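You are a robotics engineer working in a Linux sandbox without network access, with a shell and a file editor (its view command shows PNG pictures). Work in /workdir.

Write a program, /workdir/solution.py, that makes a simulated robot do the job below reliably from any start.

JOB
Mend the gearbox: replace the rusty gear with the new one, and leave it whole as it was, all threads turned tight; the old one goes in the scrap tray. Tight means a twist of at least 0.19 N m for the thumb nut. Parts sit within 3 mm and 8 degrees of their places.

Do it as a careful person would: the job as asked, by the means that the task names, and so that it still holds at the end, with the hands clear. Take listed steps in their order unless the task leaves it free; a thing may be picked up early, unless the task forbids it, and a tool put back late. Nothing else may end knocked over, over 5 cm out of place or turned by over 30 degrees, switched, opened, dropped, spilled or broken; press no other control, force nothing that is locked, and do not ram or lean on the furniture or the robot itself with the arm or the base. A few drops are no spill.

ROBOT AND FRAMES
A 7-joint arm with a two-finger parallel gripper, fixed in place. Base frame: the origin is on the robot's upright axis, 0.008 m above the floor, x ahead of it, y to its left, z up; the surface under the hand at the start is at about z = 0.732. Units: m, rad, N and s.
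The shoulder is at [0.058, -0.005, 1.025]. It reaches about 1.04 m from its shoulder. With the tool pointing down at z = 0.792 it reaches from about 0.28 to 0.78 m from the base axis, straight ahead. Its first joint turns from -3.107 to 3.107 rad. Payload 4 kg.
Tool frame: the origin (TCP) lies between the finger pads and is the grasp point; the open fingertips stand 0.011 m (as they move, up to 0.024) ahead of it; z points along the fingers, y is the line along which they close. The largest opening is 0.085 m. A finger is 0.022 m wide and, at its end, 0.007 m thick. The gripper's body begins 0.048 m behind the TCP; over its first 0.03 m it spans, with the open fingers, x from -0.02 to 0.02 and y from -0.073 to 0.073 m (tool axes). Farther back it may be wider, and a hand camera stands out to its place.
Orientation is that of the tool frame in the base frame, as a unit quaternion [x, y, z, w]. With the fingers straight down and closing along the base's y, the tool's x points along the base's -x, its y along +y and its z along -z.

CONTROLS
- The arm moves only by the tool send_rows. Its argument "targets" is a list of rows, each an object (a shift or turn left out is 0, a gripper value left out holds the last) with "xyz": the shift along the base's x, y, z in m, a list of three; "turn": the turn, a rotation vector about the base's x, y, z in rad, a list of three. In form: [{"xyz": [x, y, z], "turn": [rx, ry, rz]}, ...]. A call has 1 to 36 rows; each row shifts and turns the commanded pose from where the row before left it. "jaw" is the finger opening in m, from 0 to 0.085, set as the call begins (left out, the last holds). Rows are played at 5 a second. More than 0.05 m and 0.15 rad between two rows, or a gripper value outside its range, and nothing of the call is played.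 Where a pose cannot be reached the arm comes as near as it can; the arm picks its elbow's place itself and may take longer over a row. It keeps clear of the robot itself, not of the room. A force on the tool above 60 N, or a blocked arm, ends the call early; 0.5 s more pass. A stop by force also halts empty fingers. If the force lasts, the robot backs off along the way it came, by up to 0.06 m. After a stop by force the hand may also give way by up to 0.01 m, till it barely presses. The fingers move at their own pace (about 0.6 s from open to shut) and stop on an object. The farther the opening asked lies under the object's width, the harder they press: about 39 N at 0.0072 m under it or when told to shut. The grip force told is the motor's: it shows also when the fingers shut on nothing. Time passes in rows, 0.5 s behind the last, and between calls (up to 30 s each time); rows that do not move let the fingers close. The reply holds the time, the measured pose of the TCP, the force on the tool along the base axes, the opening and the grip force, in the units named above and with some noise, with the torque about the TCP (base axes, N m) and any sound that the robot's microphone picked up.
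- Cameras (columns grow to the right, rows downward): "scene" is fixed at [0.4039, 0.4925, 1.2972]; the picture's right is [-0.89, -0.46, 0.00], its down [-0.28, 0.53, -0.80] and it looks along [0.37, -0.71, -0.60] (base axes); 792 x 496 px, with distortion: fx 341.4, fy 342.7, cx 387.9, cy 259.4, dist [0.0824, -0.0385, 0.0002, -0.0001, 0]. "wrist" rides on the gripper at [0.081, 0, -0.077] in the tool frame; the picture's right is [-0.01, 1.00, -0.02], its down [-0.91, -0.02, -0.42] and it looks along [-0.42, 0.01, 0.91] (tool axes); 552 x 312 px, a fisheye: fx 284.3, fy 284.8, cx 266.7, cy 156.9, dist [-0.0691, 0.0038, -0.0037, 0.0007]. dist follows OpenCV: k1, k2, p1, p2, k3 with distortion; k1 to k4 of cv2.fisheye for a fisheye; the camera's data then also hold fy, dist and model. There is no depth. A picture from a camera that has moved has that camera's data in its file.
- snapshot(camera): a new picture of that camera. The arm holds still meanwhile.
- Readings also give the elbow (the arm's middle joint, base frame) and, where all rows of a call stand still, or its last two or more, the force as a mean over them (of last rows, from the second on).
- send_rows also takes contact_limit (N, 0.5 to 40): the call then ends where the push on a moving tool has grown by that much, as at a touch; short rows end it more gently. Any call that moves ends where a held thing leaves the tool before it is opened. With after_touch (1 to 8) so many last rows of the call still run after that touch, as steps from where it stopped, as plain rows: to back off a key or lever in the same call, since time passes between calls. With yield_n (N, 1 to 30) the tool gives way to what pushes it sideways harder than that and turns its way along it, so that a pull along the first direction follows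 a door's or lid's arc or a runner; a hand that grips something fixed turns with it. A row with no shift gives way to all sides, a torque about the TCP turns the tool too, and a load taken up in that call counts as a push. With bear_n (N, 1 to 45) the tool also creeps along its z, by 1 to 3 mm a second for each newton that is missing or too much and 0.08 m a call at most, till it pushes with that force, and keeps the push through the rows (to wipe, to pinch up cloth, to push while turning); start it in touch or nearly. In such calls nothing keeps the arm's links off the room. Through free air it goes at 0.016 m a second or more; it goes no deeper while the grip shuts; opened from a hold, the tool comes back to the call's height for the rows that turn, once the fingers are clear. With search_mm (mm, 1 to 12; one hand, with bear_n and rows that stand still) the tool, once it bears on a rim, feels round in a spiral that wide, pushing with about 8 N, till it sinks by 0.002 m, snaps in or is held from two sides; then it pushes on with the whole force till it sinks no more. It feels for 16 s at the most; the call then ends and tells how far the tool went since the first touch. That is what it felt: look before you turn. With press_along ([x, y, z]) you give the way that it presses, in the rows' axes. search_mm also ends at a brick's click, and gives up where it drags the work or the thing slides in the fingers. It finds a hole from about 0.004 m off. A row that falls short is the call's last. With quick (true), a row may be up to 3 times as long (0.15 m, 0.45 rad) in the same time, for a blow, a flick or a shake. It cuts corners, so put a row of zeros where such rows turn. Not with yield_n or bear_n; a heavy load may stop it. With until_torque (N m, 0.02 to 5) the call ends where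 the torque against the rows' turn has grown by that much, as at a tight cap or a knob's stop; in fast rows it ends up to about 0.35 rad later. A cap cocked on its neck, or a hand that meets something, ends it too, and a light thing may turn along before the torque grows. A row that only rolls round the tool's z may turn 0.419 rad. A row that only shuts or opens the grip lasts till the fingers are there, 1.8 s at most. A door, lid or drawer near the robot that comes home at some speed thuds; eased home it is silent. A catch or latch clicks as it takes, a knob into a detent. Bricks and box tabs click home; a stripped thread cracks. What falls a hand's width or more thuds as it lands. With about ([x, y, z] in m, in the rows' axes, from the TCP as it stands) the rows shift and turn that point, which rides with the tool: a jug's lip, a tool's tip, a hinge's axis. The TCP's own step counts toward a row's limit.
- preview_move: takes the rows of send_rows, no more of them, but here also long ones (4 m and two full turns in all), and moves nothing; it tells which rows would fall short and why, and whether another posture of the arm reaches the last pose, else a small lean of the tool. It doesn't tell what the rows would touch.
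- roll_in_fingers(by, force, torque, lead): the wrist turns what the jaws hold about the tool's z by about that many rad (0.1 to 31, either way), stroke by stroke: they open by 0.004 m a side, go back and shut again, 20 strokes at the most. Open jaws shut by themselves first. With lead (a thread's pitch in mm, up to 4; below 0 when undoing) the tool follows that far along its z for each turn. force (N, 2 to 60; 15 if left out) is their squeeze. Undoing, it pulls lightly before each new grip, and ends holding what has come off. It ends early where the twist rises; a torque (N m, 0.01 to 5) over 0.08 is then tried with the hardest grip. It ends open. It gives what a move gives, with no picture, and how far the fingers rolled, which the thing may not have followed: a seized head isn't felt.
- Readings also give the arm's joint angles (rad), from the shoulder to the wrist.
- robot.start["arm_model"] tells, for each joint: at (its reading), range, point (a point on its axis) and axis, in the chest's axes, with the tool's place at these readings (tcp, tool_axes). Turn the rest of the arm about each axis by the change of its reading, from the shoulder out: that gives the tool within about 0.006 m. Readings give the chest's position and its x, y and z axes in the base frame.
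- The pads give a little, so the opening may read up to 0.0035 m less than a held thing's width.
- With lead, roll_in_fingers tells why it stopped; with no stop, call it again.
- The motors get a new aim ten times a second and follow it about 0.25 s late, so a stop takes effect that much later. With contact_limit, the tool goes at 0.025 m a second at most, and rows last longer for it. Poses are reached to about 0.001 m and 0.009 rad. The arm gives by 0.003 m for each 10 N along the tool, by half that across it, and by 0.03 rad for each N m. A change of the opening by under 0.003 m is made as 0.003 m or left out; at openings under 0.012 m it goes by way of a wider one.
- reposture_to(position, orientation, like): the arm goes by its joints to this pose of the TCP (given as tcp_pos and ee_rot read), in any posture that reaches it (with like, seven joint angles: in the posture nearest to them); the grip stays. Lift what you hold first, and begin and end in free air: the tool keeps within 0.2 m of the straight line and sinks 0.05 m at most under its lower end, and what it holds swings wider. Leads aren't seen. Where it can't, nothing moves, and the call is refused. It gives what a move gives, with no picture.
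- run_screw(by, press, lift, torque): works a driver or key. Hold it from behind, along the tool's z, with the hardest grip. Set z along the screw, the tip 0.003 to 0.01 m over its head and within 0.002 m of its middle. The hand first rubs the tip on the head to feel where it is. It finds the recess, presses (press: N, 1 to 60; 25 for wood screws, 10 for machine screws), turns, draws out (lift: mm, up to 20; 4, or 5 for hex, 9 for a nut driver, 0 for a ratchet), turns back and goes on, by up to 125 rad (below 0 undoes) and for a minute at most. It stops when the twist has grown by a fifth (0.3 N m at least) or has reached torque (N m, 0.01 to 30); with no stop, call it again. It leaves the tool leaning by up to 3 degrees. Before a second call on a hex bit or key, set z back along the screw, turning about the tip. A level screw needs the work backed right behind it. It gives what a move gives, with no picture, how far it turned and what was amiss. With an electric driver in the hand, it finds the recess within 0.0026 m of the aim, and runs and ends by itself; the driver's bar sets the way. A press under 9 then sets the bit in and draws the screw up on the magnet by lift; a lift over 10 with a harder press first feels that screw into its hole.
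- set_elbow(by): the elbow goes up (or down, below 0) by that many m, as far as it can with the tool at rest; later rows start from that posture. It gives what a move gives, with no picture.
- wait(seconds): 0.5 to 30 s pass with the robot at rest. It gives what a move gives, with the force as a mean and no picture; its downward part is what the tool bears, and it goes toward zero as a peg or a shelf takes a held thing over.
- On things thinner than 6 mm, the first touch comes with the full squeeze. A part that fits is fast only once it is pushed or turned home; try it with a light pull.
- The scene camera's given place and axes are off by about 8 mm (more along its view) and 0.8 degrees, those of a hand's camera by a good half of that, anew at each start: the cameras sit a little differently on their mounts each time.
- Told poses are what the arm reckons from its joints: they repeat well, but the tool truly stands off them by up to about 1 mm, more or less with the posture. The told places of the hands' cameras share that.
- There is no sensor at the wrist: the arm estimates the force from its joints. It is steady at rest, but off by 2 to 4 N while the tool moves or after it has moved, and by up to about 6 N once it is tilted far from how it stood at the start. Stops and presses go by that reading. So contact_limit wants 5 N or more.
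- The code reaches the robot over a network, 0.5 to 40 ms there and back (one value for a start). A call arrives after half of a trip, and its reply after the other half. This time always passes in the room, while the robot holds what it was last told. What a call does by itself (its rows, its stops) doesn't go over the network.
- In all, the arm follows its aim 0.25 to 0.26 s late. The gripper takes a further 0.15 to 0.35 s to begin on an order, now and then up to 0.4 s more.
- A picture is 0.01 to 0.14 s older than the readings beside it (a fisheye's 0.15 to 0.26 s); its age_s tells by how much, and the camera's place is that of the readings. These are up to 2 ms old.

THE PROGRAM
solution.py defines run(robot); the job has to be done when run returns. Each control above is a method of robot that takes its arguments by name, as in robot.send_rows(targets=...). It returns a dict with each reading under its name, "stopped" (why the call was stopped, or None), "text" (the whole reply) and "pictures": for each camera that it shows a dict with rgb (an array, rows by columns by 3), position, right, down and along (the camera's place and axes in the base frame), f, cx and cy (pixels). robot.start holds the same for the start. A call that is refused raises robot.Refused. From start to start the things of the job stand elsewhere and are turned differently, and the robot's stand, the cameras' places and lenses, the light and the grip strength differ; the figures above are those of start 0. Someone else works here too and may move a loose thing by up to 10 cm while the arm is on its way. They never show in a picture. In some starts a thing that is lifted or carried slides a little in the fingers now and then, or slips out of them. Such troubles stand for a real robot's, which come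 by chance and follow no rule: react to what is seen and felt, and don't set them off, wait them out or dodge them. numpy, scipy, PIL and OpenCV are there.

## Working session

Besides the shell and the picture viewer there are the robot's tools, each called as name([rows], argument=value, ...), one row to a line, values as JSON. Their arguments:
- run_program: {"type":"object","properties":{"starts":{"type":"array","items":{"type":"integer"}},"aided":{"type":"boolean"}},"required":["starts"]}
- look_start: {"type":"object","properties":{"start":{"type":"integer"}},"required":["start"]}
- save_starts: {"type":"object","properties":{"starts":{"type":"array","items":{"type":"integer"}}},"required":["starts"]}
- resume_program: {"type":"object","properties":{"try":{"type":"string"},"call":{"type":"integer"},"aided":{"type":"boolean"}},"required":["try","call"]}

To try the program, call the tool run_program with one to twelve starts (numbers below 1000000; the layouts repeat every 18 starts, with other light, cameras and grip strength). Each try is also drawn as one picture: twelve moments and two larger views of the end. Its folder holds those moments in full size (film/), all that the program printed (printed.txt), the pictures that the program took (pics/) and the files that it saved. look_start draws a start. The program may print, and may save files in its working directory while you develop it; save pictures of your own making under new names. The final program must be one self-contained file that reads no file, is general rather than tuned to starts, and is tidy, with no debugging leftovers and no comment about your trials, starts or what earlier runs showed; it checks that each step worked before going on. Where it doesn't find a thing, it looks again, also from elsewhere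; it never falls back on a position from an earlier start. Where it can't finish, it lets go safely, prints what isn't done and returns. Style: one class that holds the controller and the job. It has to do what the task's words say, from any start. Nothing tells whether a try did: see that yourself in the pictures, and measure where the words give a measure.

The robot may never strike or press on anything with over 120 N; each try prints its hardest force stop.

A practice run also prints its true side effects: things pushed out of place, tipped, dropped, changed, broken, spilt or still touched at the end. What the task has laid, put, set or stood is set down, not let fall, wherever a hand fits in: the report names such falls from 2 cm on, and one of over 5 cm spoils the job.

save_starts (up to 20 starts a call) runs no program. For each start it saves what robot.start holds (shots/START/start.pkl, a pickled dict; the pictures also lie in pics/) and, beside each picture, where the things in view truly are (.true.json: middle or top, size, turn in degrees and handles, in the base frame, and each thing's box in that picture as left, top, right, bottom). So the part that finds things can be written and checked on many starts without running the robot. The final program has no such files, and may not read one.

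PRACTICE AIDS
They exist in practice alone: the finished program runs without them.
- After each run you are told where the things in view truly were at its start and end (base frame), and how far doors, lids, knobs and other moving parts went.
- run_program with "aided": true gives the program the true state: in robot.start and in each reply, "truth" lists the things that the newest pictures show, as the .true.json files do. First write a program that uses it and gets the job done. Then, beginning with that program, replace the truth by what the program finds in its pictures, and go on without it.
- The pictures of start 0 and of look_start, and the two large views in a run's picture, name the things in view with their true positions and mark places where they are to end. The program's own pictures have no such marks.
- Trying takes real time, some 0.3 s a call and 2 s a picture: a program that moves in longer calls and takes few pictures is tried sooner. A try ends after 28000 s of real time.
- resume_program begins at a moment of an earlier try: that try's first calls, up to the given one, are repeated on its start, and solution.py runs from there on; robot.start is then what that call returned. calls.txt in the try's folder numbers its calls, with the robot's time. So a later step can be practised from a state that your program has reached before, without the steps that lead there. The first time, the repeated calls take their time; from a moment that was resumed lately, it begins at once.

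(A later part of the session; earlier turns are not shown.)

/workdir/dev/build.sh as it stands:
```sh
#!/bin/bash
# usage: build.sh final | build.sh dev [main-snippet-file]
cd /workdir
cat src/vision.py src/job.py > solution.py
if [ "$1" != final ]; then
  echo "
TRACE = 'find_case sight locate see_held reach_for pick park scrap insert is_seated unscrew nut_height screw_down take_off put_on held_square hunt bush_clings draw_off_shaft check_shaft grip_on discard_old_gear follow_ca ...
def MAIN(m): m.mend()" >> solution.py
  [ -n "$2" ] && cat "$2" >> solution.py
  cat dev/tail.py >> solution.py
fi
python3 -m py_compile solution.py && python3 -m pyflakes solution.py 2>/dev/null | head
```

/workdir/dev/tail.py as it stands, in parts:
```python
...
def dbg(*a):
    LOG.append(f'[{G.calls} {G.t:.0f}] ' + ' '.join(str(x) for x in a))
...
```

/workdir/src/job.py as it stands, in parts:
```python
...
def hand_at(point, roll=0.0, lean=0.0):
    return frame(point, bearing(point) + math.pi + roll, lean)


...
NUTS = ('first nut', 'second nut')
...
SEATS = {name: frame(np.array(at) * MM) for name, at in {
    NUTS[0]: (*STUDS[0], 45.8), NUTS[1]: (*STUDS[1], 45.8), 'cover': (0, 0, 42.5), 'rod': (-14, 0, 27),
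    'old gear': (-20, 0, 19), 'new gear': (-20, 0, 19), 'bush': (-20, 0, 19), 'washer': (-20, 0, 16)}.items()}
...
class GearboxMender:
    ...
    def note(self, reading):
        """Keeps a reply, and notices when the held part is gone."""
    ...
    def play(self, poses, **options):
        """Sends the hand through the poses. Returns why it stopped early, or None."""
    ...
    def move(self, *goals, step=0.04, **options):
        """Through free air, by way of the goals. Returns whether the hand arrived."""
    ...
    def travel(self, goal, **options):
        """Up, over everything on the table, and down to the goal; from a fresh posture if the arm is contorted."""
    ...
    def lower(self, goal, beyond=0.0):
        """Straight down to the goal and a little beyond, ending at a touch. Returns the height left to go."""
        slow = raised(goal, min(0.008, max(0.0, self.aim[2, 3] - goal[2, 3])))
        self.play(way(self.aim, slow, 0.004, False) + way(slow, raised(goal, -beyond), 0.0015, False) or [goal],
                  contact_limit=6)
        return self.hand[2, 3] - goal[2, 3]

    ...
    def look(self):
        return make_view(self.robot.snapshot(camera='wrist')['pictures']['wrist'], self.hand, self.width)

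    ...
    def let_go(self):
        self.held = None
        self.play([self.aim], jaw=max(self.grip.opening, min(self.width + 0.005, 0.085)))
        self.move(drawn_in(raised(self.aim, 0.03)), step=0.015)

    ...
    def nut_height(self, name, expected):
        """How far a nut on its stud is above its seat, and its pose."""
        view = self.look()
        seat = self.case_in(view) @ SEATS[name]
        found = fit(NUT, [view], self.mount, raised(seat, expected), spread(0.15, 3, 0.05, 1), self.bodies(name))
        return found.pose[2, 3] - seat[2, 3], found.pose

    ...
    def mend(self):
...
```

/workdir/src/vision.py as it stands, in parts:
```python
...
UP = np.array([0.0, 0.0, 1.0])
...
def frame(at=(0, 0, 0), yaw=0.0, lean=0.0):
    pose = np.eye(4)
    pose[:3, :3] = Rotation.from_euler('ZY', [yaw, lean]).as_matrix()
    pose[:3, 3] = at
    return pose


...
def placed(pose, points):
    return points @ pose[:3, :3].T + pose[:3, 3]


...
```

resume_program(try="040_start110", call=344, aided=true)

```text
start 110: the program ran to its end; ended at 1066 s after 103 calls; force stops 0; side effects: none; picture: runs/041_start110/film.png
truly, at the start (base frame, m): gear case middle [0.694, 0.112, 0.762], turned -61.0 degrees; gear middle [0.738, 0.36, 0.75], turned 97.0 degrees; drive pinion middle [0.667, 0.162, 0.771], turned -61.0 degrees; drive slider middle [0.726, 0.055, 0.759], turned -61.0 degrees; gear case cover middle [0.692, 0.116, 0.783], turned -61.0 degrees; thumb nut middle [0.631, 0.123, 0.785], turned -61.0 degrees; thumb nut middle [0.757, 0.101, 0.785], turned -61.0 degrees; scrap tray top [0.847, -0.072, 0.736], turned -121.0 degrees
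truly, at the end (base frame, m): gear case middle [0.694, 0.112, 0.762], turned -61.0 degrees; drive pinion middle [0.667, 0.162, 0.771], turned -61.0 degrees; drive slider middle [0.726, 0.055, 0.759], turned -61.0 degrees; gear case cover middle [0.692, 0.117, 0.783], turned -61.0 degrees; thumb nut middle [0.631, 0.123, 0.785], turned 45.0 degrees; thumb nut middle [0.757, 0.101, 0.785], turned 156.0 degrees; rusty gear middle [0.834, -0.071, 0.745], turned -76.0 degrees; scrap tray top [0.847, -0.072, 0.736], turned -121.0 degrees; scrap tray middle [0.847, -0.072, 0.744], turned -121.0 degrees; gearbox leaflet middle [0.974, 0.269, 0.865], turned -75.0 degrees; gear board middle [0.703, 0.44, 0.74], turned -89.0 degrees; green work t-shirt middle [0.906, -0.296, 0.791], its own corners (two of the hem, then the upper outer ends) [[0.932, -0.209, 0.739], [0.919, -0.251, 0.738], [0.855, -0.226, 0.755], [0.871, -0.219, 0.738]], the middle of its top edge [0.9, -0.316, 0.833], 10% lying open; small laundry basket middle [0.903, -0.304, 0.777], turned -85.0 degrees
tighten 0.0259 [(0, -0.05, 36.0), (-0.9, 0.21, 36.0), (-1.7, 0.48, 36.0)]
undo [(-0.3, -0.16, 36.0), (1.1, 0.16, 36.0), (2.6, -0.08, 36.0), (4.0, -0.03, 36.0), (5.4, -0.16, 36.0), (6.9, -0.14, 36.0), (8.3, -0.24, 36.0), (9.7, -0.38, 36.0), (11.2, -0.35, 37.0), (12.6, -0.19, 37.0), (14.0, -0.06, 39.0), (15.5, -0.24, 40.0), (16.9, -0.22, 41.0), (18.3, -0.36, 42.0), (19.8, -0.09, 44.0), (21.2, -0.1, 45.0)]
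tighten 0.0253 [(0, 0.21, 133.0), (-0.9, 0.26, 133.0), (-1.7, 0.26, 133.0), (-2.6, 0.19, 133.0), (-3.4, 0.3, 133.0), (-4.3, 0.17, 133.0), (-5.2, 0.24, 133.0), (-6.0, 0.08, 133.0), (-6.9, -0.03, 133.0), (-7.7, 0.23, 133.0), (-8.6, 0.27, 133.0)]
undo [(-7.2, -0.15, 134.0), (-5.7, -0.28, 135.0), (-4.3, -0.18, 137.0), (-2.9, -0.07, 138.0), (-1.4, -0.15, 140.0), (-0.0, -0.19, 141.0), (1.4, -0.16, 142.0), (2.9, -0.25, 144.0), (4.3, -0.01, 145.0), (5.7, 0.1, 147.0), (7.2, 0.15, 149.0), (8.6, -0.08, 150.0), (10.0, 0.03, 151.0), (11.5, 0.01, 153.0), (12.9, -0.01, 154.0), (14.3, -0.08, 156.0)]
sim 1065.6 real 328 calls 103
```

```bash
cd /workdir; cat > dev/m9.py <<'E'
def MAIN(m):
    r = m.robot.snapshot(camera='wrist'); 
    nuts = [t for t in r['truth'] if t['name'] == 'thumb nut' and 'centre' in t]
    def yaw(n):
        T = [t for t in m.robot.snapshot(camera='wrist')['truth'] if t['name'] == 'thumb nut' and 'centre' in t]
        return min(T, key=lambda t: np.linalg.norm(np.subtract(t['centre'], n['centre'])))['yaw']
    def tq(k=25):
        v = [m.robot.wait(seconds=0.5)['wrist_torque'][2] for _ in range(k)]
        return round(float(np.mean(v)), 3), round(float(np.std(v)), 3)
    for i, n in enumerate(nuts):
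        p = np.array(n['centre']) + 0.0195 * UP
        m.travel(hand_at(p + 0.03 * UP), jaw=0.036); m.lower(hand_at(p)); print('open', tq(), yaw(n)); m.play([m.aim], jaw=0.0); m.play([m.aim] * 2)
        print('shut', tq(), m.reading['grasp_force'], yaw(n))
        for d in (-0.02, -0.05, -0.1):
            m.play([m.aim @ frame(yaw=d)] * 2); print('tighten', d, tq(), yaw(n))
        for d in (0.03, 0.05, 0.1, 0.1, 0.1, 0.3, 0.3):
            m.play([m.aim @ frame(yaw=d)] * 2); print('undo', d, tq(16), yaw(n))
        m.play([m.aim], jaw=0.036); m.move(hand_at(p))
        for t in (0.05, 0.1, 0.15, 0.19, 0.25, 0.35, 0.45, 0.6):
            m.note(m.robot.roll_in_fingers(by=3, lead=1.0, torque=t)); m.aim = m.hand
            print('roll', t, m.reading['stopped'], m.reading.get('fingers rolled'), m.reading.get('sound'), yaw(n)); m.move(hand_at(p))
        m.let_go()
E
dev/build.sh dev dev/m9.py
```

```text
(no output)
```

resume_program(try="040_start110", call=344, aided=true)

```text
start 110: the program ran to its end; ended at 1782 s after 583 calls; force stops 0; side effects: none; picture: runs/042_start110/film.png
truly, at the start (base frame, m): gear case middle [0.694, 0.112, 0.762], turned -61.0 degrees; gear middle [0.738, 0.36, 0.75], turned 97.0 degrees; drive pinion middle [0.667, 0.162, 0.771], turned -61.0 degrees; drive slider middle [0.726, 0.055, 0.759], turned -61.0 degrees; gear case cover middle [0.692, 0.116, 0.783], turned -61.0 degrees; thumb nut middle [0.631, 0.123, 0.785], turned -61.0 degrees; thumb nut middle [0.757, 0.101, 0.785], turned -61.0 degrees; scrap tray top [0.847, -0.072, 0.736], turned -121.0 degrees
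truly, at the end (base frame, m): gear case middle [0.694, 0.112, 0.762], turned -61.0 degrees; drive pinion middle [0.667, 0.162, 0.771], turned -61.0 degrees; drive slider middle [0.726, 0.055, 0.759], turned -61.0 degrees; gear case cover middle [0.692, 0.117, 0.783], turned -61.0 degrees; thumb nut middle [0.631, 0.123, 0.785], turned 32.0 degrees; thumb nut middle [0.757, 0.101, 0.785], turned 125.0 degrees; rusty gear middle [0.834, -0.071, 0.745], turned -76.0 degrees; scrap tray top [0.847, -0.072, 0.736], turned -121.0 degrees; scrap tray middle [0.847, -0.072, 0.744], turned -121.0 degrees; gearbox leaflet middle [0.974, 0.269, 0.865], turned -75.0 degrees; gear board middle [0.703, 0.44, 0.74], turned -89.0 degrees; green work t-shirt middle [0.906, -0.296, 0.791], its own corners (two of the hem, then the upper outer ends) [[0.932, -0.209, 0.739], [0.919, -0.251, 0.738], [0.855, -0.226, 0.755], [0.871, -0.219, 0.738]], the middle of its top edge [0.9, -0.316, 0.833], 10% lying open; small laundry basket middle [0.903, -0.304, 0.777], turned -85.0 degrees
open (0.08, 0.0) 36.0
shut (0.244, 0.159) 44.8 36.0
tighten -0.02 (-0.012, 0.151) 36.0
tighten -0.05 (0.045, 0.141) 36.0
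tighten -0.1 (-0.01, 0.117) 36.0
undo 0.03 (-0.013, 0.074) 36.0
undo 0.05 (0.08, 0.101) 37.0
undo 0.1 (0.318, 0.146) 37.0
undo 0.1 (0.235, 0.132) 37.0
undo 0.1 (-0.185, 0.175) 38.0
undo 0.3 (0.174, 0.113) 57.0
undo 0.3 (0.108, 0.005) 73.0
roll 0.05 the twist at the wrist rose to the torque asked for 0.035 None 61.0
roll 0.1 the twist at the wrist rose to the torque asked for 0.017 None 51.0
roll 0.15 the twist at the wrist rose to the torque asked for 0.035 None 49.0
roll 0.19 the twist at the wrist rose to the torque asked for 0.192 None 47.0
roll 0.25 the twist at the wrist rose to the torque asked for 0.192 None 43.0
roll 0.35 the twist at the wrist rose to the torque asked for 0.733 None 34.0
roll 0.45 the twist at the wrist rose to the torque asked for 1.396 None 33.0
roll 0.6 None 3.002 None 32.0
open (0.169, 0.003) 133.0
shut (0.079, 0.091) 44.9 134.0
tighten -0.02 (0.149, 0.081) 135.0
tighten -0.05 (0.091, 0.065) 136.0
tighten -0.1 (0.092, 0.073) 135.0
undo 0.03 (-0.076, 0.07) 136.0
undo 0.05 (-0.083, 0.06) 137.0
undo 0.1 (-0.03, 0.06) 143.0
undo 0.1 (0.018, 0.051) 149.0
undo 0.1 (0.002, 0.058) 155.0
undo 0.3 (-0.09, 0.004) 172.0
undo 0.3 (0.053, 0.004) -171.0
roll 0.05 the twist at the wrist rose to the torque asked for 0.541 None 155.0
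roll 0.1 the twist at the wrist rose to the torque asked for 0.017 None 146.0
roll 0.15 the twist at the wrist rose to the torque asked for 0.0 None 144.0
roll 0.19 the twist at the wrist rose to the torque asked for 0.035 None 134.0
roll 0.25 the twist at the wrist rose to the torque asked for 0.035 None 134.0
roll 0.35 the twist at the wrist rose to the torque asked for 0.035 None 129.0
roll 0.45 the twist at the wrist rose to the torque asked for 0.297 None 127.0
roll 0.6 None 3.002 None 125.0
sim 1781.8 real 3144 calls 583
```

```bash
cd /workdir; grep -rh 'N m' runs/*/log.txt runs/*/printed.txt 2>/dev/null | cut -c1-420 | head -20; grep -l 'roll_in_fingers' runs/0[01]*/calls.txt; grep -h "'torque'" runs/*/log.txt | grep -o "'torque': [0-9.]*" | sort | uniq -c; grep -h "lead" runs/*/log.txt | grep -o "stopped:.*" | sort | uniq -c; grep -rhi 'crack' runs/*/log.txt runs/*/printed.txt | head
```

```text
[104 202]    roll 0 {'by': 16, 'lead': 1, 'torque': 0.5} p [642.1, 120.9, 808.8] aimerr [-0.8, -0.4, -1.7] f [0.5, -0.1, 0.2] tz -0.03 w 0.0384 j3,7 0.403 -2.271 fingers rolled: 8.221 strokes: 9 stopped: it turns too hard, or the strokes slip, at about 0.48 N m
[105 202] RAMP 0.5 , 1.264, -0.38, 1.03, -2.271] | elbow: [0.3701, 0.1248, 1.2798] | chest position: [-0.0, 0.0, 1.025] | chest axes: [[1.0, 0.0, 0.0], [0.0, 1.0, 0.0], [0.0, 0.0, 1.0]] | fingers rolled: 8.221 | strokes: 9 | stopped: it turns too hard, or the strokes slip, at about 0.48 N m -74.0
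runs/005_start0/calls.txt
runs/006_start0/calls.txt
runs/007_start0/calls.txt
runs/008_start0/calls.txt
runs/010_start0/calls.txt
runs/016_start14/calls.txt
      2 'torque': 0.05
      2 'torque': 0.1
      2 'torque': 0.15
      2 'torque': 0.19
      2 'torque': 0.25
      5 'torque': 0.3
    111 'torque': 0.35
      2 'torque': 0.45
      3 'torque': 0.5
      2 'torque': 0.6
      1 stopped: it turns too hard, or the strokes slip, at about 0.48 N m
    129 stopped: the twist at the wrist rose to the torque asked for
```

```bash
cd /workdir; for r in 005 006 007 008; do echo == $r; grep -h 'RAMP' runs/${r}_*/log.txt | sed 's/, [-0-9., ]*\] | elbow.*chest axes[^|]*|/ /' | cut -c1-220; cut -c1-300 runs/${r}_*/printed.txt | tail -12; done; grep ' roll ' runs/042_*/log.txt | cut -c1-260
```

```text
== 005
   rest [0.4204, 0.0005, 0.7526] [-0.8, -0.4, 0.1] 0.0563
0.036 before [-1.4, -0.7, -1.0] [0.4194, 0.0003, 0.7666] t: 19.0 | tcp_pos: [0.4197, 0.0004, 0.7558] | ee_rot: [0.71, -0.705, 0.0, -0.001] | contact_force: [-1.2, -0.4, 1.1] | wrist_torque: [0.1, 0.04, -0.01] | grip_width: 0.0364 | grasp_force: 0.1 | joint angles: [0.026, 0.644, 0.04, 2.154, -0.073,
   rest [0.4196, 0.0004, 0.7558] [-1.2, -0.3, 0.8] 0.0364
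0.026 before [-1.2, 0.6, -1.3] [0.4201, -0.0006, 0.7663] t: 24.4 | tcp_pos: [0.4205, -0.0008, 0.7565] | ee_rot: [-0.706, 0.708, 0.0, 0.001] | contact_force: [-1.2, 0.4, 0.6] | wrist_torque: [0.04, -0.1, 0.03] | grip_width: 0.0265 | grasp_force: 0.0 | joint angles: [0.028, 0.642, 0.045, 2.15, -0.08, 
   rest [0.4204, -0.0008, 0.7565] [-1.3, 0.3, 0.3] 0.0265
0.008 before [-1.6, -1.0, -0.8] [0.4195, 0.0001, 0.7669] t: 29.9 | tcp_pos: [0.4198, 0.0005, 0.7571] | ee_rot: [-0.706, 0.708, 0.0, -0.001] | contact_force: [-1.1, -0.7, 0.2] | wrist_torque: [0.11, -0.15, -0.09] | grip_width: 0.0088 | grasp_force: 0.1 | joint angles: [0.037, 0.642, 0.052, 2.15, -0.0
   rest [0.4197, 0.0004, 0.7571] [-1.3, -0.2, 0.2] 0.0088
t: 102.2 | tcp_pos: [0.5118, 0.083, 0.8066] | ee_rot: [0.88, 0.474, 0.001, 0.0] | contact_force: [-0.2, -0.9, -0.3] | mean force: [-0.21, -0.92, -0.31] | wrist_torque: [0.11, 0.05, -0.14] | grip_width: 0.0383 | grasp_force: 0.0 | joint angles: [-0.07, 0.7, -0.379, 1.778, 0.365, 0.731, 0.487] | finge
['stopped', 'text', 't', 'tcp_pos', 'ee_rot', 'contact_force', 'mean force', 'wrist_torque', 'grip_width', 'grasp_force', 'joint angles', 'elbow', 'chest position', 'chest axes', 'fingers rolled', 'strokes', 'truth', 'pictures']
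[{'name': 'thumb nut', 'centre': [0.512, 0.084, 0.788], 'size': [0.026, 0.026, 0.015], 'yaw': -129.0, 'tilt': 0, 'foot_top_z': [0.78, 0.795]}, {'name': 'thumb nut', 'centre': [0.605, -0.003, 0.786], 'size': [0.026, 0.026, 0.015], 'yaw': -94.0, 'tilt': 0, 'foot_top_z': [0.778, 0.793]}]
t: 162.3 | tcp_pos: [0.5112, 0.083, 0.8083] | ee_rot: [-0.206, 0.978, 0.002, -0.002] | contact_force: [-1.3, -0.4, 0.2] | mean force: [-1.36, -0.46, 0.04] | wrist_torque: [0.14, -0.09, -0.17] | grip_width: 0.0383 | grasp_force: 0.1 | joint angles: [-0.387, 0.901, -0.953, 1.758, 0.874, 0.976, 2.63] |
[{'name': 'thumb nut', 'centre': [0.512, 0.084, 0.79], 'size': [0.026, 0.026, 0.015], 'yaw': -162.0, 'tilt': 0, 'foot_top_z': [0.782, 0.797]}, {'name': 'thumb nut', 'centre': [0.605, -0.003, 0.786], 'size': [0.026, 0.026, 0.015], 'yaw': -94.0, 'tilt': 0, 'foot_top_z': [0.778, 0.793]}]
== 006
t: 145.5 | tcp_pos: [0.5122, 0.0839, 0.8102] | ee_rot: [-0.345, 0.939, 0.0, 0.003] | contact_force: [-0.5, -1.5, 0.6] | grip_width: 0.0383 | grasp_force: 0.1 | joint angles: [-0.408, 0.92, -1.002, 1.765, 0.922, 1.0, 2.88] | fingers rolled: -12.566 | strokes: 5
[('thumb nut', [0.512, 0.084, 0.79], 25.0, 0, [0.783, 0.798], [0.026, 0.026, 0.015]), ('thumb nut', [0.605, -0.003, 0.786], -94.0, 0, [0.778, 0.793], [0.026, 0.026, 0.015])]
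t: 211.6 | tcp_pos: [0.5116, 0.0831, 0.8168] | ee_rot: [-0.345, 0.939, 0.002, -0.001] | contact_force: [-1.3, 0.2, -0.7] | grip_width: 0.0252 | grasp_force: 38.9 | joint angles: [-0.408, 0.906, -1.0, 1.754, 0.892, 1.011, 2.906] | fingers rolled: -12.566 | strokes: 5 | stopped: it has come off its th
[('thumb nut', [0.512, 0.084, 0.797], 25.0, 1, [0.79, 0.805], [0.026, 0.026, 0.015]), ('thumb nut', [0.605, -0.003, 0.786], -94.0, 0, [0.778, 0.793], [0.026, 0.026, 0.015])]
t: 212.9 | tcp_pos: [0.5119, 0.0833, 0.8468] | ee_rot: [-0.345, 0.939, 0.002, -0.001] | contact_force: [-1.1, -0.4, -1.4] | grip_width: 0.0252 | grasp_force: 39.2 | joint angles: [-0.428, 0.862, -1.042, 1.726, 0.84, 1.07, 2.943]
t: 218.4 | tcp_pos: [0.4162, 0.0999, 0.7936] | ee_rot: [-0.703, 0.711, -0.002, -0.001] | contact_force: [-0.5, -0.4, 0.6] | grip_width: 0.0252 | grasp_force: 39.4 | joint angles: [-0.403, 1.749, -2.007, 2.073, 1.524, 2.042, 3.06] | out of reach, approached as far as the arm can: row 10 (row 10: join
[('thumb nut', [0.417, 0.1, 0.74], 75.0, 0, [0.732, 0.747], [0.026, 0.026, 0.015]), ('thumb nut', [0.605, -0.003, 0.786], -94.0, 0, [0.778, 0.793], [0.026, 0.026, 0.015])]
t: 225.2 | tcp_pos: [0.4211, 0.0996, 0.8511] | ee_rot: [-0.706, 0.708, -0.002, 0.0] | contact_force: [-1.7, -0.4, -0.3] | grip_width: 0.0 | grasp_force: 31.2 | joint angles: [-0.394, 1.616, -2.075, 2.007, 1.389, 2.049, 3.065] | fingers rolled: 0.0 | strokes: 0 | stopped: the jaws are shut, and hold 
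[('thumb nut', [0.417, 0.1, 0.74], 75.0, 0, [0.732, 0.747], [0.026, 0.026, 0.015]), ('thumb nut', [0.605, -0.003, 0.786], -94.0, 0, [0.778, 0.793], [0.026, 0.026, 0.015])]
t: 226.5 | tcp_pos: [0.421, 0.0995, 0.881] | ee_rot: [-0.706, 0.708, -0.002, 0.0] | contact_force: [-1.6, -1.4, -1.4] | grip_width: 0.0 | grasp_force: 31.4 | joint angles: [-0.391, 1.55, -2.108, 1.97, 1.323, 2.056, 3.063]
t: 230.4 | tcp_pos: [0.4206, 0.1597, 0.7564] | ee_rot: [-0.706, 0.708, 0.001, -0.002] | contact_force: [-0.6, -1.4, 1.0] | grip_width: 0.0 | grasp_force: 31.4 | joint angles: [-0.33, 1.613, -1.714, 2.004, 1.545, 1.719, 3.035] | stopped in row 7: the force on the tool changed by as much as was asked;
[('thumb nut', [0.417, 0.1, 0.74], 75.0, 0, [0.732, 0.747], [0.026, 0.026, 0.015]), ('thumb nut', [0.605, -0.003, 0.786], -94.0, 0, [0.778, 0.793], [0.026, 0.026, 0.015])]
== 007
t: 6.9 | tcp_pos: [0.5116, 0.0843, 0.872] | ee_rot: [1.0, 0.002, 0.002, 0.002] | contact_force: [-1.3, -1.5, -0.4] | grip_width: 0.0851 | grasp_force: 0.0 | joint angles: [0.155, 0.548, -0.044, 1.724, 0.035, 0.867, -0.209]
2 t: 210.9 | tcp_pos: [0.5118, 0.0831, 0.8151] | ee_rot: [-0.337, 0.941, 0.004, 0.003] | contact_force: [-0.8, 0.3, -2.4] | grip_width: 0.0256 | grasp_force: 39.0 | joint angles: [-0.41, 0.901, -0.99, 1.761, 0.888, 0.99, 2.894] | fingers rolled: -12.566 | strokes: 5 | stopped: it has come off its th
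t: 219.6 | tcp_pos: [0.4579, 0.099, 0.855] | ee_rot: [0.6, 0.8, -0.002, 0.003] | contact_force: [-1.0, -1.4, -0.4] | grip_width: 0.0 | grasp_force: 31.5 | joint angles: [-0.276, 0.628, -0.77, 1.892, 0.579, 0.859, 1.061] | heard: thud | stopped: the held thing left the tool; the commanded pose is now
t: 227.0 | tcp_pos: [0.4196, 0.1, 0.7567] | ee_rot: [0.708, -0.707, 0.001, -0.001] | contact_force: [-1.7, -1.6, 1.1] | grip_width: 0.0 | grasp_force: 30.8 | joint angles: [0.41, 0.658, 0.195, 2.115, -0.314, 0.393, -1.532] | stopped in row 7: the force on the tool changed by as much as was asked; th
[('thumb nut', [0.483, 0.083, 0.745], -48.0, 155, [0.73, 0.759], [0.026, 0.026, 0.015]), ('thumb nut', [0.605, -0.003, 0.786], -94.0, 0, [0.778, 0.793], [0.026, 0.026, 0.015])]
t: 235.1 | tcp_pos: [0.6048, -0.0028, 0.8716] | ee_rot: [1.0, -0.001, -0.002, -0.001] | contact_force: [-1.0, -1.0, -0.5] | grip_width: 0.0452 | grasp_force: 0.2 | joint angles: [-0.014, 0.716, -0.01, 1.393, 0.007, 1.035, 0.002]
3 t: 471.7 | tcp_pos: [0.6053, -0.0043, 0.8164] | ee_rot: [-0.239, 0.971, -0.006, 0.0] | contact_force: [-0.6, -0.7, -1.7] | grip_width: 0.0252 | grasp_force: 38.8 | joint angles: [-0.459, 0.995, -0.908, 1.431, 0.836, 1.126, 3.032] | fingers rolled: -3.159 | strokes: 3 | stopped: it has come off its
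t: 489.4 | tcp_pos: [0.4197, 0.16, 0.8624] | ee_rot: [-0.706, 0.708, 0.001, 0.001] | contact_force: [-0.4, -0.4, -1.1] | grip_width: 0.0252 | grasp_force: 38.9 | joint angles: [0.208, 0.468, -0.283, 1.95, 0.185, 0.749, -2.171]
t: 492.5 | tcp_pos: [0.4203, 0.1602, 0.7579] | ee_rot: [0.709, -0.705, 0.0, 0.0] | contact_force: [-0.6, -0.4, 0.2] | grip_width: 0.0252 | grasp_force: 39.3 | joint angles: [0.281, 0.689, -0.188, 2.032, 0.279, 0.445, -2.246] | stopped in row 7: the force on the tool changed by as much as was asked; 
[('thumb nut', [0.483, 0.083, 0.745], -48.0, 156, [0.73, 0.759], [0.026, 0.026, 0.015]), ('thumb nut', [0.42, 0.16, 0.74], 107.0, 0, [0.732, 0.747], [0.026, 0.026, 0.015])]
== 008
{'name': 'connecting rod', 'centre': [0.558, 0.037, 0.763], 'size': [0.074, 0.04, 0.008], 'yaw': -94.0, 'tilt': 0, 'foot_top_z': [0.759, 0.767]}
{'name': 'slider wiper', 'centre': [0.553, -0.027, 0.767], 'size': [0.01, 0.024, 0.014], 'yaw': -94.0, 'tilt': 0, 'foot_top_z': [0.759, 0.774]}
{'name': 'gear case cover', 'centre': [0.402, -0.096, 0.742], 'size': [0.148, 0.122, 0.019], 'yaw': -94.0, 'tilt': 0, 'foot_top_z': [0.732, 0.751]}
{'name': 'thumb nut', 'centre': [0.483, 0.083, 0.745], 'size': [0.026, 0.026, 0.015], 'yaw': -48.0, 'tilt': 156, 'foot_top_z': [0.73, 0.759]}
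{'name': 'thumb nut', 'centre': [0.42, 0.16, 0.74], 'size': [0.026, 0.026, 0.015], 'yaw': 107.0, 'tilt': 0, 'foot_top_z': [0.732, 0.747]}
{'name': 'rusty gear', 'centre': [0.56, 0.06, 0.76], 'size': [0.055, 0.055, 0.018], 'yaw': -94.0, 'tilt': 0, 'foot_top_z': [0.751, 0.769]}
{'name': 'scrap tray', 'top': [0.555, -0.165, 0.736], 'size': [0.1, 0.1], 'yaw': -88.0}
{'name': 'scrap tray', 'centre': [0.555, -0.165, 0.745], 'size': [0.11, 0.11, 0.025], 'yaw': -88.0, 'tilt': 0, 'foot_top_z': [0.732, 0.757]}
{'name': 'gearbox leaflet', 'centre': [0.817, 0.033, 0.865], 'size': [0.42, 0.193, 0.265], 'yaw': -101.0, 'tilt': 0, 'foot_top_z': [0.732, 0.998]}
{'name': 'gear board', 'centre': [0.56, 0.378, 0.741], 'size': [0.22, 0.18, 0.017], 'yaw': -88.0, 'tilt': 0, 'foot_top_z': [0.732, 0.749]}
{'name': 'green work t-shirt', 'centre': [0.672, -0.378, 0.792], 'corners': [[0.76, -0.434, 0.807], [0.767, -0.306, 0.774], [0.571, -0.302, 0.739], [0.567, -0.417, 0.747]], 'top_z': 0.907, 'own_corners': [[0.709, -0.295, 0.739], [0.69, -0.335, 0.739], [0.63, -0.302, 0.755], [0.647, -0.297, 0.739]], 
34.345460414886475
[267 1271]    roll 0 {'by': 3, 'lead': 1.0, 'torque': 0.05} p [630.3, 123.0, 804.1] aimerr [-0.7, -0.1, -0.4] f [-2.6, 0.3, 2.2] tz -0.2 w 0.0387 j3,7 -0.6 -0.513 fingers rolled: 0.035 strokes: 2 stopped: the twist at the wrist rose to the torque asked for
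[270 1284]    roll 0 {'by': 3, 'lead': 1.0, 'torque': 0.1} p [630.4, 122.9, 804.6] aimerr [-0.5, -0.1, 0.1] f [-0.6, -1.6, 0.1] tz -0.15 w 0.0381 j3,7 -0.593 -0.463 fingers rolled: 0.017 strokes: 2 stopped: the twist at the wrist rose to the torque asked for
[273 1298]    roll 0 {'by': 3, 'lead': 1.0, 'torque': 0.15} p [630.5, 122.9, 805.3] aimerr [-0.5, 0.0, 0.7] f [-2.5, 0.3, 1.4] tz -0.04 w 0.0381 j3,7 -0.562 -0.508 fingers rolled: 0.035 strokes: 2 stopped: the twist at the wrist rose to the torque asked for
[276 1311]    roll 0 {'by': 3, 'lead': 1.0, 'torque': 0.19} p [630.6, 123.1, 803.1] aimerr [-0.3, 0.1, -1.2] f [-1.2, -1.5, 1.2] tz 0.0 w 0.0381 j3,7 -0.536 -0.511 fingers rolled: 0.192 strokes: 2 stopped: the twist at the wrist rose to the torque asked for
[279 1324]    roll 0 {'by': 3, 'lead': 1.0, 'torque': 0.25} p [630.8, 123.5, 804.5] aimerr [-0.3, 0.4, 0.0] f [-2.4, -2.0, 2.7] tz -0.1 w 0.039 j3,7 -0.497 -0.552 fingers rolled: 0.192 strokes: 2 stopped: the twist at the wrist rose to the torque asked for
[282 1341]    roll 0 {'by': 3, 'lead': 1.0, 'torque': 0.35} p [630.7, 124.3, 802.6] aimerr [-0.3, 1.3, -1.9] f [-1.8, 0.5, 0.5] tz -0.1 w 0.039 j3,7 -0.272 -1.199 fingers rolled: 0.733 strokes: 2 stopped: the twist at the wrist rose to the torque asked for
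[285 1371]    roll 0 {'by': 3, 'lead': 1.0, 'torque': 0.45} p [632.1, 123.1, 804.9] aimerr [1.2, 0.1, 0.4] f [-1.3, -1.2, -1.3] tz 0.17 w 0.0384 j3,7 -0.073 -1.59 fingers rolled: 1.396 strokes: 4 stopped: the twist at the wrist rose to the torque asked for
[288 1384]    roll 0 {'by': 3, 'lead': 1.0, 'torque': 0.6} p [632.8, 122.4, 804.8] aimerr [1.9, -0.7, 0.3] f [-2.7, -1.0, 0.6] tz -0.03 w 0.0384 j3,7 0.539 -2.655 fingers rolled: 3.002 strokes: 2
[558 1674]    roll 0 {'by': 3, 'lead': 1.0, 'torque': 0.05} p [756.2, 100.3, 804.2] aimerr [-0.6, -0.5, -0.3] f [-1.1, -1.5, 2.5] tz 0.07 w 0.039 j3,7 -0.489 0.04 fingers rolled: 0.541 strokes: 2 stopped: the twist at the wrist rose to the torque asked for
[561 1687]    roll 0 {'by': 3, 'lead': 1.0, 'torque': 0.1} p [756.9, 100.8, 804.7] aimerr [-0.1, -0.2, 0.2] f [-1.6, -1.4, -0.3] tz -0.08 w 0.0387 j3,7 -0.435 -0.258 fingers rolled: 0.017 strokes: 2 stopped: the twist at the wrist rose to the torque asked for
[564 1701]    roll 0 {'by': 3, 'lead': 1.0, 'torque': 0.15} p [756.9, 100.5, 805.0] aimerr [-0.1, -0.4, 0.7] f [-0.6, -2.5, -1.4] tz 0.01 w 0.0381 j3,7 -0.443 -0.129 fingers rolled: 0.0 strokes: 2 stopped: the twist at the wrist rose to the torque asked for
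[567 1714]    roll 0 {'by': 3, 'lead': 1.0, 'torque': 0.19} p [756.7, 100.8, 804.4] aimerr [-0.3, -0.1, -0.2] f [-0.9, -2.1, 1.9] tz 0.03 w 0.0381 j3,7 -0.414 -0.265 fingers rolled: 0.035 strokes: 2 stopped: the twist at the wrist rose to the torque asked for
[570 1727]    roll 0 {'by': 3, 'lead': 1.0, 'torque': 0.25} p [756.6, 100.8, 804.4] aimerr [-0.4, -0.2, -0.0] f [-2.4, -0.3, 1.4] tz -0.21 w 0.039 j3,7 -0.4 -0.26 fingers rolled: 0.035 strokes: 2 stopped: the twist at the wrist rose to the torque asked for
[573 1741]    roll 0 {'by': 3, 'lead': 1.0, 'torque': 0.35} p [757.1, 101.0, 804.6] aimerr [0.2, 0.1, 0.1] f [0.0, -1.9, -0.5] tz -0.23 w 0.039 j3,7 -0.37 -0.37 fingers rolled: 0.035 strokes: 2 stopped: the twist at the wrist rose to the torque asked for
[576 1756]    roll 0 {'by': 3, 'lead': 1.0, 'torque': 0.45} p [757.7, 101.0, 804.9] aimerr [0.7, 0.0, 0.4] f [-1.7, -2.3, 0.0] tz -0.07 w 0.039 j3,7 -0.339 -0.464 fingers rolled: 0.297 strokes: 2 stopped: the twist at the wrist rose to the torque asked for
[579 1776]    roll 0 {'by': 3, 'lead': 1.0, 'torque': 0.6} p [756.4, 101.5, 803.9] aimerr [-0.6, 0.5, -0.6] f [-1.6, -1.7, 0.7] tz -0.12 w 0.039 j3,7 -0.18 -0.962 fingers rolled: 3.002 strokes: 3grep: runs/005_*/log.txt: No such file or directory
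grep: runs/006_*/log.txt: No such file or directory
grep: runs/007_*/log.txt: No such file or directory
grep: runs/008_*/log.txt: No such file or directory
```

```bash
cd /workdir; grep -l RAMP runs/*/log.txt; grep -h 'RAMP' runs/*/log.txt | sed 's/ , .*fingers rolled/ rolled/; s/| elbow.*fingers rolled/ rolled/' | cut -c1-200; grep -l 'RAMP' dev/*.py; grep -h ' roll ' runs/010_*/log.txt runs/016_*/log.txt | cut -c1-300; grep -ho 'grasp_force[^,|]*' runs/*/printed.txt | sort | uniq -c | sort -k3 | tail -3; dev/build.sh final
```

```text
runs/020_start1/log.txt
runs/020_start10/log.txt
runs/020_start3/log.txt
[35 71] RAMP free ccw [(2.0, 0, -0.08), (4.3, 0, -0.07), (6.7, 0, -0.06)]
[42 73] RAMP free cw [(-2.1, 0, 0.06), (-4.4, 0, -0.01), (-6.8, 0, -0.06)]
[68 83] RAMP undo initial [(1.7, 0, -0.26), (4.0, 2, -0.12), (6.7, 5, -0.13), (8.8, 7, 0.0), (11.3, 9, -0.08), (13.6, 11, 0.05), (15.9, 14, -0.08), (18.2, 16, -0.03), (20.3, 18, -0.09), (22.7, 20, -0.
[73 103] RAMP 0.3 178, 1.087, 0.164, 1.101, -1.758]  rolled: 1.239 | strokes: 3 | stopped: the twist at the wrist rose to the torque asked for -159.0
[100 117] RAMP undo 0.3 [(1.6, 1, -0.03), (4.0, 4, -0.25), (6.2, 6, 0.02), (8.9, 8, -0.18), (11.1, 11, -0.04), (13.6, 13, 0.04), (15.6, 15, 0.12), (18.3, 18, 0.1), (20.3, 20, 0.0), (22.9, 23, -0.01), 
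[105 148] RAMP 0.5 267, 1.093, 0.241, 1.101, -2.14]  rolled: 1.361 | strokes: 4 | stopped: the twist at the wrist rose to the torque asked for -167.0
[132 162] RAMP undo 0.5 [(2.0, 0, -0.23), (4.4, 0, -0.21), (6.6, 1, -0.15), (8.9, 1, -0.08), (11.2, 1, 0.03), (13.7, 1, -0.04), (15.9, 1, -0.07), (17.8, 1, -0.17), (20.0, 1, -0.27), (22.6, 3, -0.45), 
[198 187] RAMP tighten [(-4.6, -4, 0.05), (-9.2, -9, 0.02), (-13.8, -13, -0.01), (-18.3, -17, 0.08), (-22.7, -21, 0.15), (-27.5, -25, 0.27), (-31.8, -28, 0.42), (-36.3, -31, 0.35), (-40.7, -34, 0.45),
[35 71] RAMP free ccw [(2.2, 0, 0.32), (4.7, 0, 0.24), (7.0, 0, 0.15)]
[42 73] RAMP free cw [(-2.0, 0, 0.23), (-4.3, 0, 0.19), (-6.7, 0, 0.14)]
[68 84] RAMP undo initial [(1.8, 2, 0.06), (4.4, 5, -0.14), (6.6, 7, -0.07), (9.2, 10, -0.15), (11.4, 12, -0.08), (13.5, 14, -0.01), (15.9, 17, -0.01), (18.1, 19, 0.09), (20.4, 21, 0.0), (22.8, 24, 0.
[73 105] RAMP 0.3 09, 1.749, 0.288, 0.75, -1.002]  rolled: 1.693 | strokes: 3 | stopped: the twist at the wrist rose to the torque asked for -101.0
[100 118] RAMP undo 0.3 [(1.8, 0, 0.03), (4.3, 0, -0.06), (6.5, 0, -0.06), (9.2, 0, 0.12), (11.2, 0, 0.08), (13.6, 0, 0.08), (15.9, 0, -0.06), (17.8, 0, -0.12), (20.2, 2, -0.15), (22.5, 5, -0.14), (25
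[105 137] RAMP 0.5  1.745, 0.485, 0.796, -0.332]  rolled: 0.716 | strokes: 2 | stopped: the twist at the wrist rose to the torque asked for -108.0
[132 150] RAMP undo 0.5 [(2.2, 0, -0.11), (4.4, 0, -0.1), (6.7, 0, -0.12), (8.8, 0, -0.22), (11.0, 0, -0.31), (13.1, 1, -0.17), (15.4, 3, -0.25), (17.9, 5, -0.21), (20.5, 8, -0.28), (22.5, 10, 0.04), 
[198 177] RAMP tighten [(-4.2, -4, 0.06), (-9.0, -9, 0.05), (-13.7, -13, -0.1), (-17.9, -17, 0.0), (-22.5, -21, -0.01), (-27.0, -25, 0.28), (-31.5, -28, 0.3), (-35.9, -32, 0.31), (-40.4, -35, 0.32), (
[35 71] RAMP free ccw [(2.4, 0, 0.05), (4.5, 0, 0.08), (6.8, 0, 0.0)]
[42 74] RAMP free cw [(-2.1, 0, -0.03), (-4.4, 0, -0.04), (-6.7, 0, -0.01)]
[68 83] RAMP undo initial [(2.0, 0, -0.11), (4.4, 0, -0.03), (6.4, 0, -0.11), (8.7, 2, -0.16), (11.1, 4, -0.08), (13.4, 6, -0.07), (15.7, 8, 0.08), (18.0, 11, 0.03), (20.6, 13, -0.06), (22.7, 15, -0.1
[73 103] RAMP 0.3 1, -0.077, 1.23, 0.07, 1.014, -1.639]  rolled: 1.274 | strokes: 3 | stopped: the twist at the wrist rose to the torque asked for -65.0
[100 116] RAMP undo 0.3 [(1.5, 2, -0.31), (3.9, 4, -0.28), (6.4, 7, -0.1), (8.6, 9, -0.21), (10.8, 11, -0.17), (13.4, 13, 0.02), (15.7, 16, 0.02), (18.2, 18, -0.03), (20.3, 20, 0.1), (22.5, 23, 0.1), 
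[105 202] RAMP 0.5 rolled: 8.221 | strokes: 9 | stopped: it turns too hard, or the strokes slip, at about 0.48 N m -74.0
[132 216] RAMP undo 0.5 [(2.1, 0, -0.26), (4.3, 1, -0.33), (6.6, 1, -0.16), (8.7, 1, -0.23), (11.5, 1, -0.18), (13.7, 1, -0.13), (16.2, 1, -0.01), (18.1, 1, -0.11), (20.2, 1, -0.18), (22.5, 1, -0.37),
[198 242] RAMP tighten [(-4.6, -4, 0.12), (-9.2, -8, 0.17), (-13.6, -11, 0.17), (-18.2, -15, 0.18), (-22.7, -18, 0.25), (-27.1, -21, 0.1), (-31.8, -25, 0.25), (-35.8, -27, 0.28), (-40.9, -28, 0.15), (
dev/m3.py
[229 638]    roll 0 {'by': 16, 'lead': 1.0, 'torque': 0.3} p [554.8, 138.2, 811.8] aimerr [0.8, -0.1, -2.3] f [-0.8, -0.7, -0.3] tz 0.08 w 0.038 j3,7 0.016 -0.925 fingers rolled: 7.749 strokes: 5 stopped: the twist at the wrist rose to the torque asked for
[278 780]    roll 0 {'by': 16, 'lead': 1.0, 'torque': 0.3} p [524.3, 14.2, 814.0] aimerr [0.3, -0.1, -0.1] f [-0.3, 0.5, 2.5] tz 0.12 w 0.0393 j3,7 -0.038 -0.627 fingers rolled: 3.683 strokes: 4 stopped: the twist at the wrist rose to the torque asked for
      1 grasp_force: 39.2 
      1 grasp_force: 39.3 
      1 grasp_force: 39.4 grep: runs/010_*/log.txt: No such file or directory
```

```bash
cd /workdir; cat dev/m3.py; grep -h 'RAMP \(tighten\|undo\)' runs/020_*/log.txt | sed 's/), (/ | /g; s/,//g'; grep -h "case \[" runs/020_*/log.txt | cut -c1-80
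```

```text
def nutyaw(m, name):
    m.look(); p = (m.case @ SEATS[name])[:2, 3]
    t = [t for t in G.truth if t['name'] == 'thumb nut' and np.linalg.norm(np.array(t['centre'][:2]) - p) < 0.02]
    return t[0]['yaw'] if t else None
def ramp(m, name, step, n, tag):
    out = []; y0 = nutyaw(m, name); h0 = yaw_of(m.hand)
    for k in range(n):
        m.play([m.aim @ frame(yaw=step)])
        y = nutyaw(m, name)
        out.append((round(math.degrees(wrap(yaw_of(m.hand) - h0)), 1), None if y is None else round((y - y0 + 180) % 360 - 180), m.reading['wrist_torque'][2]))
        if 'sound' in m.reading['text'] or 'crack' in m.reading['text']: out.append(m.reading['text'][-100:])
    dbg('RAMP', tag, out)
def MAIN(m):
    m.unfold(); m.find_case(m.survey((-0.3, 0.2, 0.7), 0.5))
    name = NUTS[0]
    m.reach_for(name); start = m.aim
    ramp(m, name, 0.04, 3, 'free ccw'); ramp(m, name, -0.04, 3, 'free cw')
    m.play([m.aim], jaw=0.0); ramp(m, name, 0.04, 12, 'undo initial'); m.play(spin(m.aim, 1.0))
    for tq in (0.3, 0.5):
        m.play([m.aim], jaw=0.036); m.move(start)
        m.note(m.robot.roll_in_fingers(by=16, lead=1, torque=tq)); m.aim = m.hand; dbg('RAMP', tq, m.reading['text'][-260:].replace('\n', ' | '), nutyaw(m, name))
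        m.move(start); m.play([m.aim], jaw=0.0); ramp(m, name, 0.04, 12, f'undo {tq}'); m.play(spin(m.aim, 0.5))
    ramp(m, name, -0.08, 32, 'tighten')
    m.let_go(NUT)
[68 83] RAMP undo initial [(1.7 0 -0.26 | 4.0 2 -0.12 | 6.7 5 -0.13 | 8.8 7 0.0 | 11.3 9 -0.08 | 13.6 11 0.05 | 15.9 14 -0.08 | 18.2 16 -0.03 | 20.3 18 -0.09 | 22.7 20 -0.07 | 25.1 23 -0.03 | 27.3 25 -0.1)]
[100 117] RAMP undo 0.3 [(1.6 1 -0.03 | 4.0 4 -0.25 | 6.2 6 0.02 | 8.9 8 -0.18 | 11.1 11 -0.04 | 13.6 13 0.04 | 15.6 15 0.12 | 18.3 18 0.1 | 20.3 20 0.0 | 22.9 23 -0.01 | 25.2 25 0.01 | 27.5 27 0.01)]
[132 162] RAMP undo 0.5 [(2.0 0 -0.23 | 4.4 0 -0.21 | 6.6 1 -0.15 | 8.9 1 -0.08 | 11.2 1 0.03 | 13.7 1 -0.04 | 15.9 1 -0.07 | 17.8 1 -0.17 | 20.0 1 -0.27 | 22.6 3 -0.45 | 25.0 6 -0.21 | 27.1 8 -0.34)]
[198 187] RAMP tighten [(-4.6 -4 0.05 | -9.2 -9 0.02 | -13.8 -13 -0.01 | -18.3 -17 0.08 | -22.7 -21 0.15 | -27.5 -25 0.27 | -31.8 -28 0.42 | -36.3 -31 0.35 | -40.7 -34 0.45 | -45.6 -36 0.42 | -50.0 -37 0.3 | -54.6 -37 0.24 | -59.5 -37 0.1 | -64.1 -37 0.02 | -68.6 -37 0.2 | -72.8 -37 0.31 | -77.6 -37 0.38 | -82.2 -37 0.27 | -86.8 -37 0.26 | -91.7 -37 0.2 | -96.0 -37 0.21 | -100.8 -37 0.32 | -105.1 -38 0.63 | -109.5 -38 0.43 | -114.0 -38 0.36 | -118.9 -38 0.12 | -123.7 -38 0.11 | -128.1 -38 0.12 | -132.7 -38 0.34 | -137.1 -38 0.45 | -141.5 -38 0.4 | -146.5 -38 0.36)]
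[68 84] RAMP undo initial [(1.8 2 0.06 | 4.4 5 -0.14 | 6.6 7 -0.07 | 9.2 10 -0.15 | 11.4 12 -0.08 | 13.5 14 -0.01 | 15.9 17 -0.01 | 18.1 19 0.09 | 20.4 21 0.0 | 22.8 24 0.07 | 25.1 26 0.08 | 27.3 28 0.08)]
[100 118] RAMP undo 0.3 [(1.8 0 0.03 | 4.3 0 -0.06 | 6.5 0 -0.06 | 9.2 0 0.12 | 11.2 0 0.08 | 13.6 0 0.08 | 15.9 0 -0.06 | 17.8 0 -0.12 | 20.2 2 -0.15 | 22.5 5 -0.14 | 25.2 7 0.0 | 27.3 9 0.08)]
[132 150] RAMP undo 0.5 [(2.2 0 -0.11 | 4.4 0 -0.1 | 6.7 0 -0.12 | 8.8 0 -0.22 | 11.0 0 -0.31 | 13.1 1 -0.17 | 15.4 3 -0.25 | 17.9 5 -0.21 | 20.5 8 -0.28 | 22.5 10 0.04 | 24.9 12 -0.24 | 27.4 15 -0.23)]
[198 177] RAMP tighten [(-4.2 -4 0.06 | -9.0 -9 0.05 | -13.7 -13 -0.1 | -17.9 -17 0.0 | -22.5 -21 -0.01 | -27.0 -25 0.28 | -31.5 -28 0.3 | -35.9 -32 0.31 | -40.4 -35 0.32 | -44.9 -39 0.58 | -49.3 -42 0.61 | -54.0 -42 0.31 | -58.7 -42 0.24 | -63.7 -42 0.29 | -68.3 -42 0.24 | -73.1 -42 0.4 | -77.3 -42 0.43 | -81.4 -43 0.61 | -86.0 -43 0.57 | -90.9 -43 0.39 | -95.7 -44 0.28 | -100.4 -44 0.16 | -104.9 -44 0.24 | -108.9 -44 0.57 | -113.6 -44 0.64 | -118.3 -44 0.47 | -123.2 -45 0.24 | -127.7 -45 -0.01 | -132.3 -45 0.08 | -136.8 -45 0.12 | -141.0 -45 0.34 | -145.9 -45 0.44)]
[68 83] RAMP undo initial [(2.0 0 -0.11 | 4.4 0 -0.03 | 6.4 0 -0.11 | 8.7 2 -0.16 | 11.1 4 -0.08 | 13.4 6 -0.07 | 15.7 8 0.08 | 18.0 11 0.03 | 20.6 13 -0.06 | 22.7 15 -0.11 | 25.0 18 -0.04 | 27.2 20 -0.04)]
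[100 116] RAMP undo 0.3 [(1.5 2 -0.31 | 3.9 4 -0.28 | 6.4 7 -0.1 | 8.6 9 -0.21 | 10.8 11 -0.17 | 13.4 13 0.02 | 15.7 16 0.02 | 18.2 18 -0.03 | 20.3 20 0.1 | 22.5 23 0.1 | 25.0 25 0.03 | 27.2 27 0.06)]
[132 216] RAMP undo 0.5 [(2.1 0 -0.26 | 4.3 1 -0.33 | 6.6 1 -0.16 | 8.7 1 -0.23 | 11.5 1 -0.18 | 13.7 1 -0.13 | 16.2 1 -0.01 | 18.1 1 -0.11 | 20.2 1 -0.18 | 22.5 1 -0.37 | 24.7 1 -0.46 | 26.9 3 -0.39)]
[198 242] RAMP tighten [(-4.6 -4 0.12 | -9.2 -8 0.17 | -13.6 -11 0.17 | -18.2 -15 0.18 | -22.7 -18 0.25 | -27.1 -21 0.1 | -31.8 -25 0.25 | -35.8 -27 0.28 | -40.9 -28 0.15 | -45.4 -28 0.17 | -50.4 -28 0.13 | -54.9 -28 0.09 | -59.5 -28 0.18 | -63.5 -28 0.36 | -68.0 -29 0.45 | -72.8 -29 0.46 | -77.5 -29 0.35 | -82.1 -30 0.28 | -87.0 -30 0.14 | -91.6 -30 0.18 | -95.8 -30 0.38 | -100.1 -30 0.51 | -104.9 -30 0.4 | -109.6 -30 0.3 | -114.4 -30 0.23 | -119.3 -30 0.17 | -123.5 -30 0.25 | -127.7 -30 0.42 | -132.2 -31 0.42 | -137.1 -31 0.4 | -141.8 -31 0.33 | -146.8 -31 0.27)]
[13 21] >find_case [] 
[24 61]    case [660.3, 57.5, 741.6] -150.5 mount [-0.6, 3.0, -1.7, -0.2, 0.3, 0
[13 20] >find_case [] 
[24 59]    case [553.3, 98.3, 738.9] -90.7 mount [-0.2, 2.5, 0.3, -0.1, -0.2, -0
[13 21] >find_case [] 
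[24 59]    case [706.9, 118.4, 737.6] -54.8 mount [-0.6, 5.7, 5.9, 0.1, 0.1, 0.1
```

```bash
cd /workdir; cat > dev/m10.py <<'E'
def nutyaw(m, name):
    m.look(); p = (m.case @ SEATS[name])[:2, 3]
    t = [t for t in G.truth if t['name'] == 'thumb nut' and np.linalg.norm(np.array(t['centre'][:2]) - p) < 0.02]
    return t[0]['yaw'] if t else 999
def MAIN(m):
    down = m.screw_down
    def sd(name):
        global TIGHTEN
        TIGHTEN = (0.35, 0.45)[(NUTS.index(name) + int(m.case[0, 3] * 1e5)) % 2]
        ok = down(name); y0 = nutyaw(m, name)
        p = placed(m.nut_height(name, 0)[1], m.grip.tcp)
        m.move(hand_at(p + 0.02 * UP)); m.lower(hand_at(p))
        m.note(m.robot.roll_in_fingers(by=3, lead=1.0, torque=0.8)); m.aim = m.hand; why = m.reading['stopped']; crack = 'crack' in m.reading['text']
        m.let_go()
        dbg('MARGIN', TIGHTEN, ok, 'more', round((y0 - nutyaw(m, name) + 180) % 360 - 180), why, crack)
        return ok
    m.screw_down = sd
    m.mend()
E
dev/build.sh dev dev/m10.py
```

```text
(no output)
```

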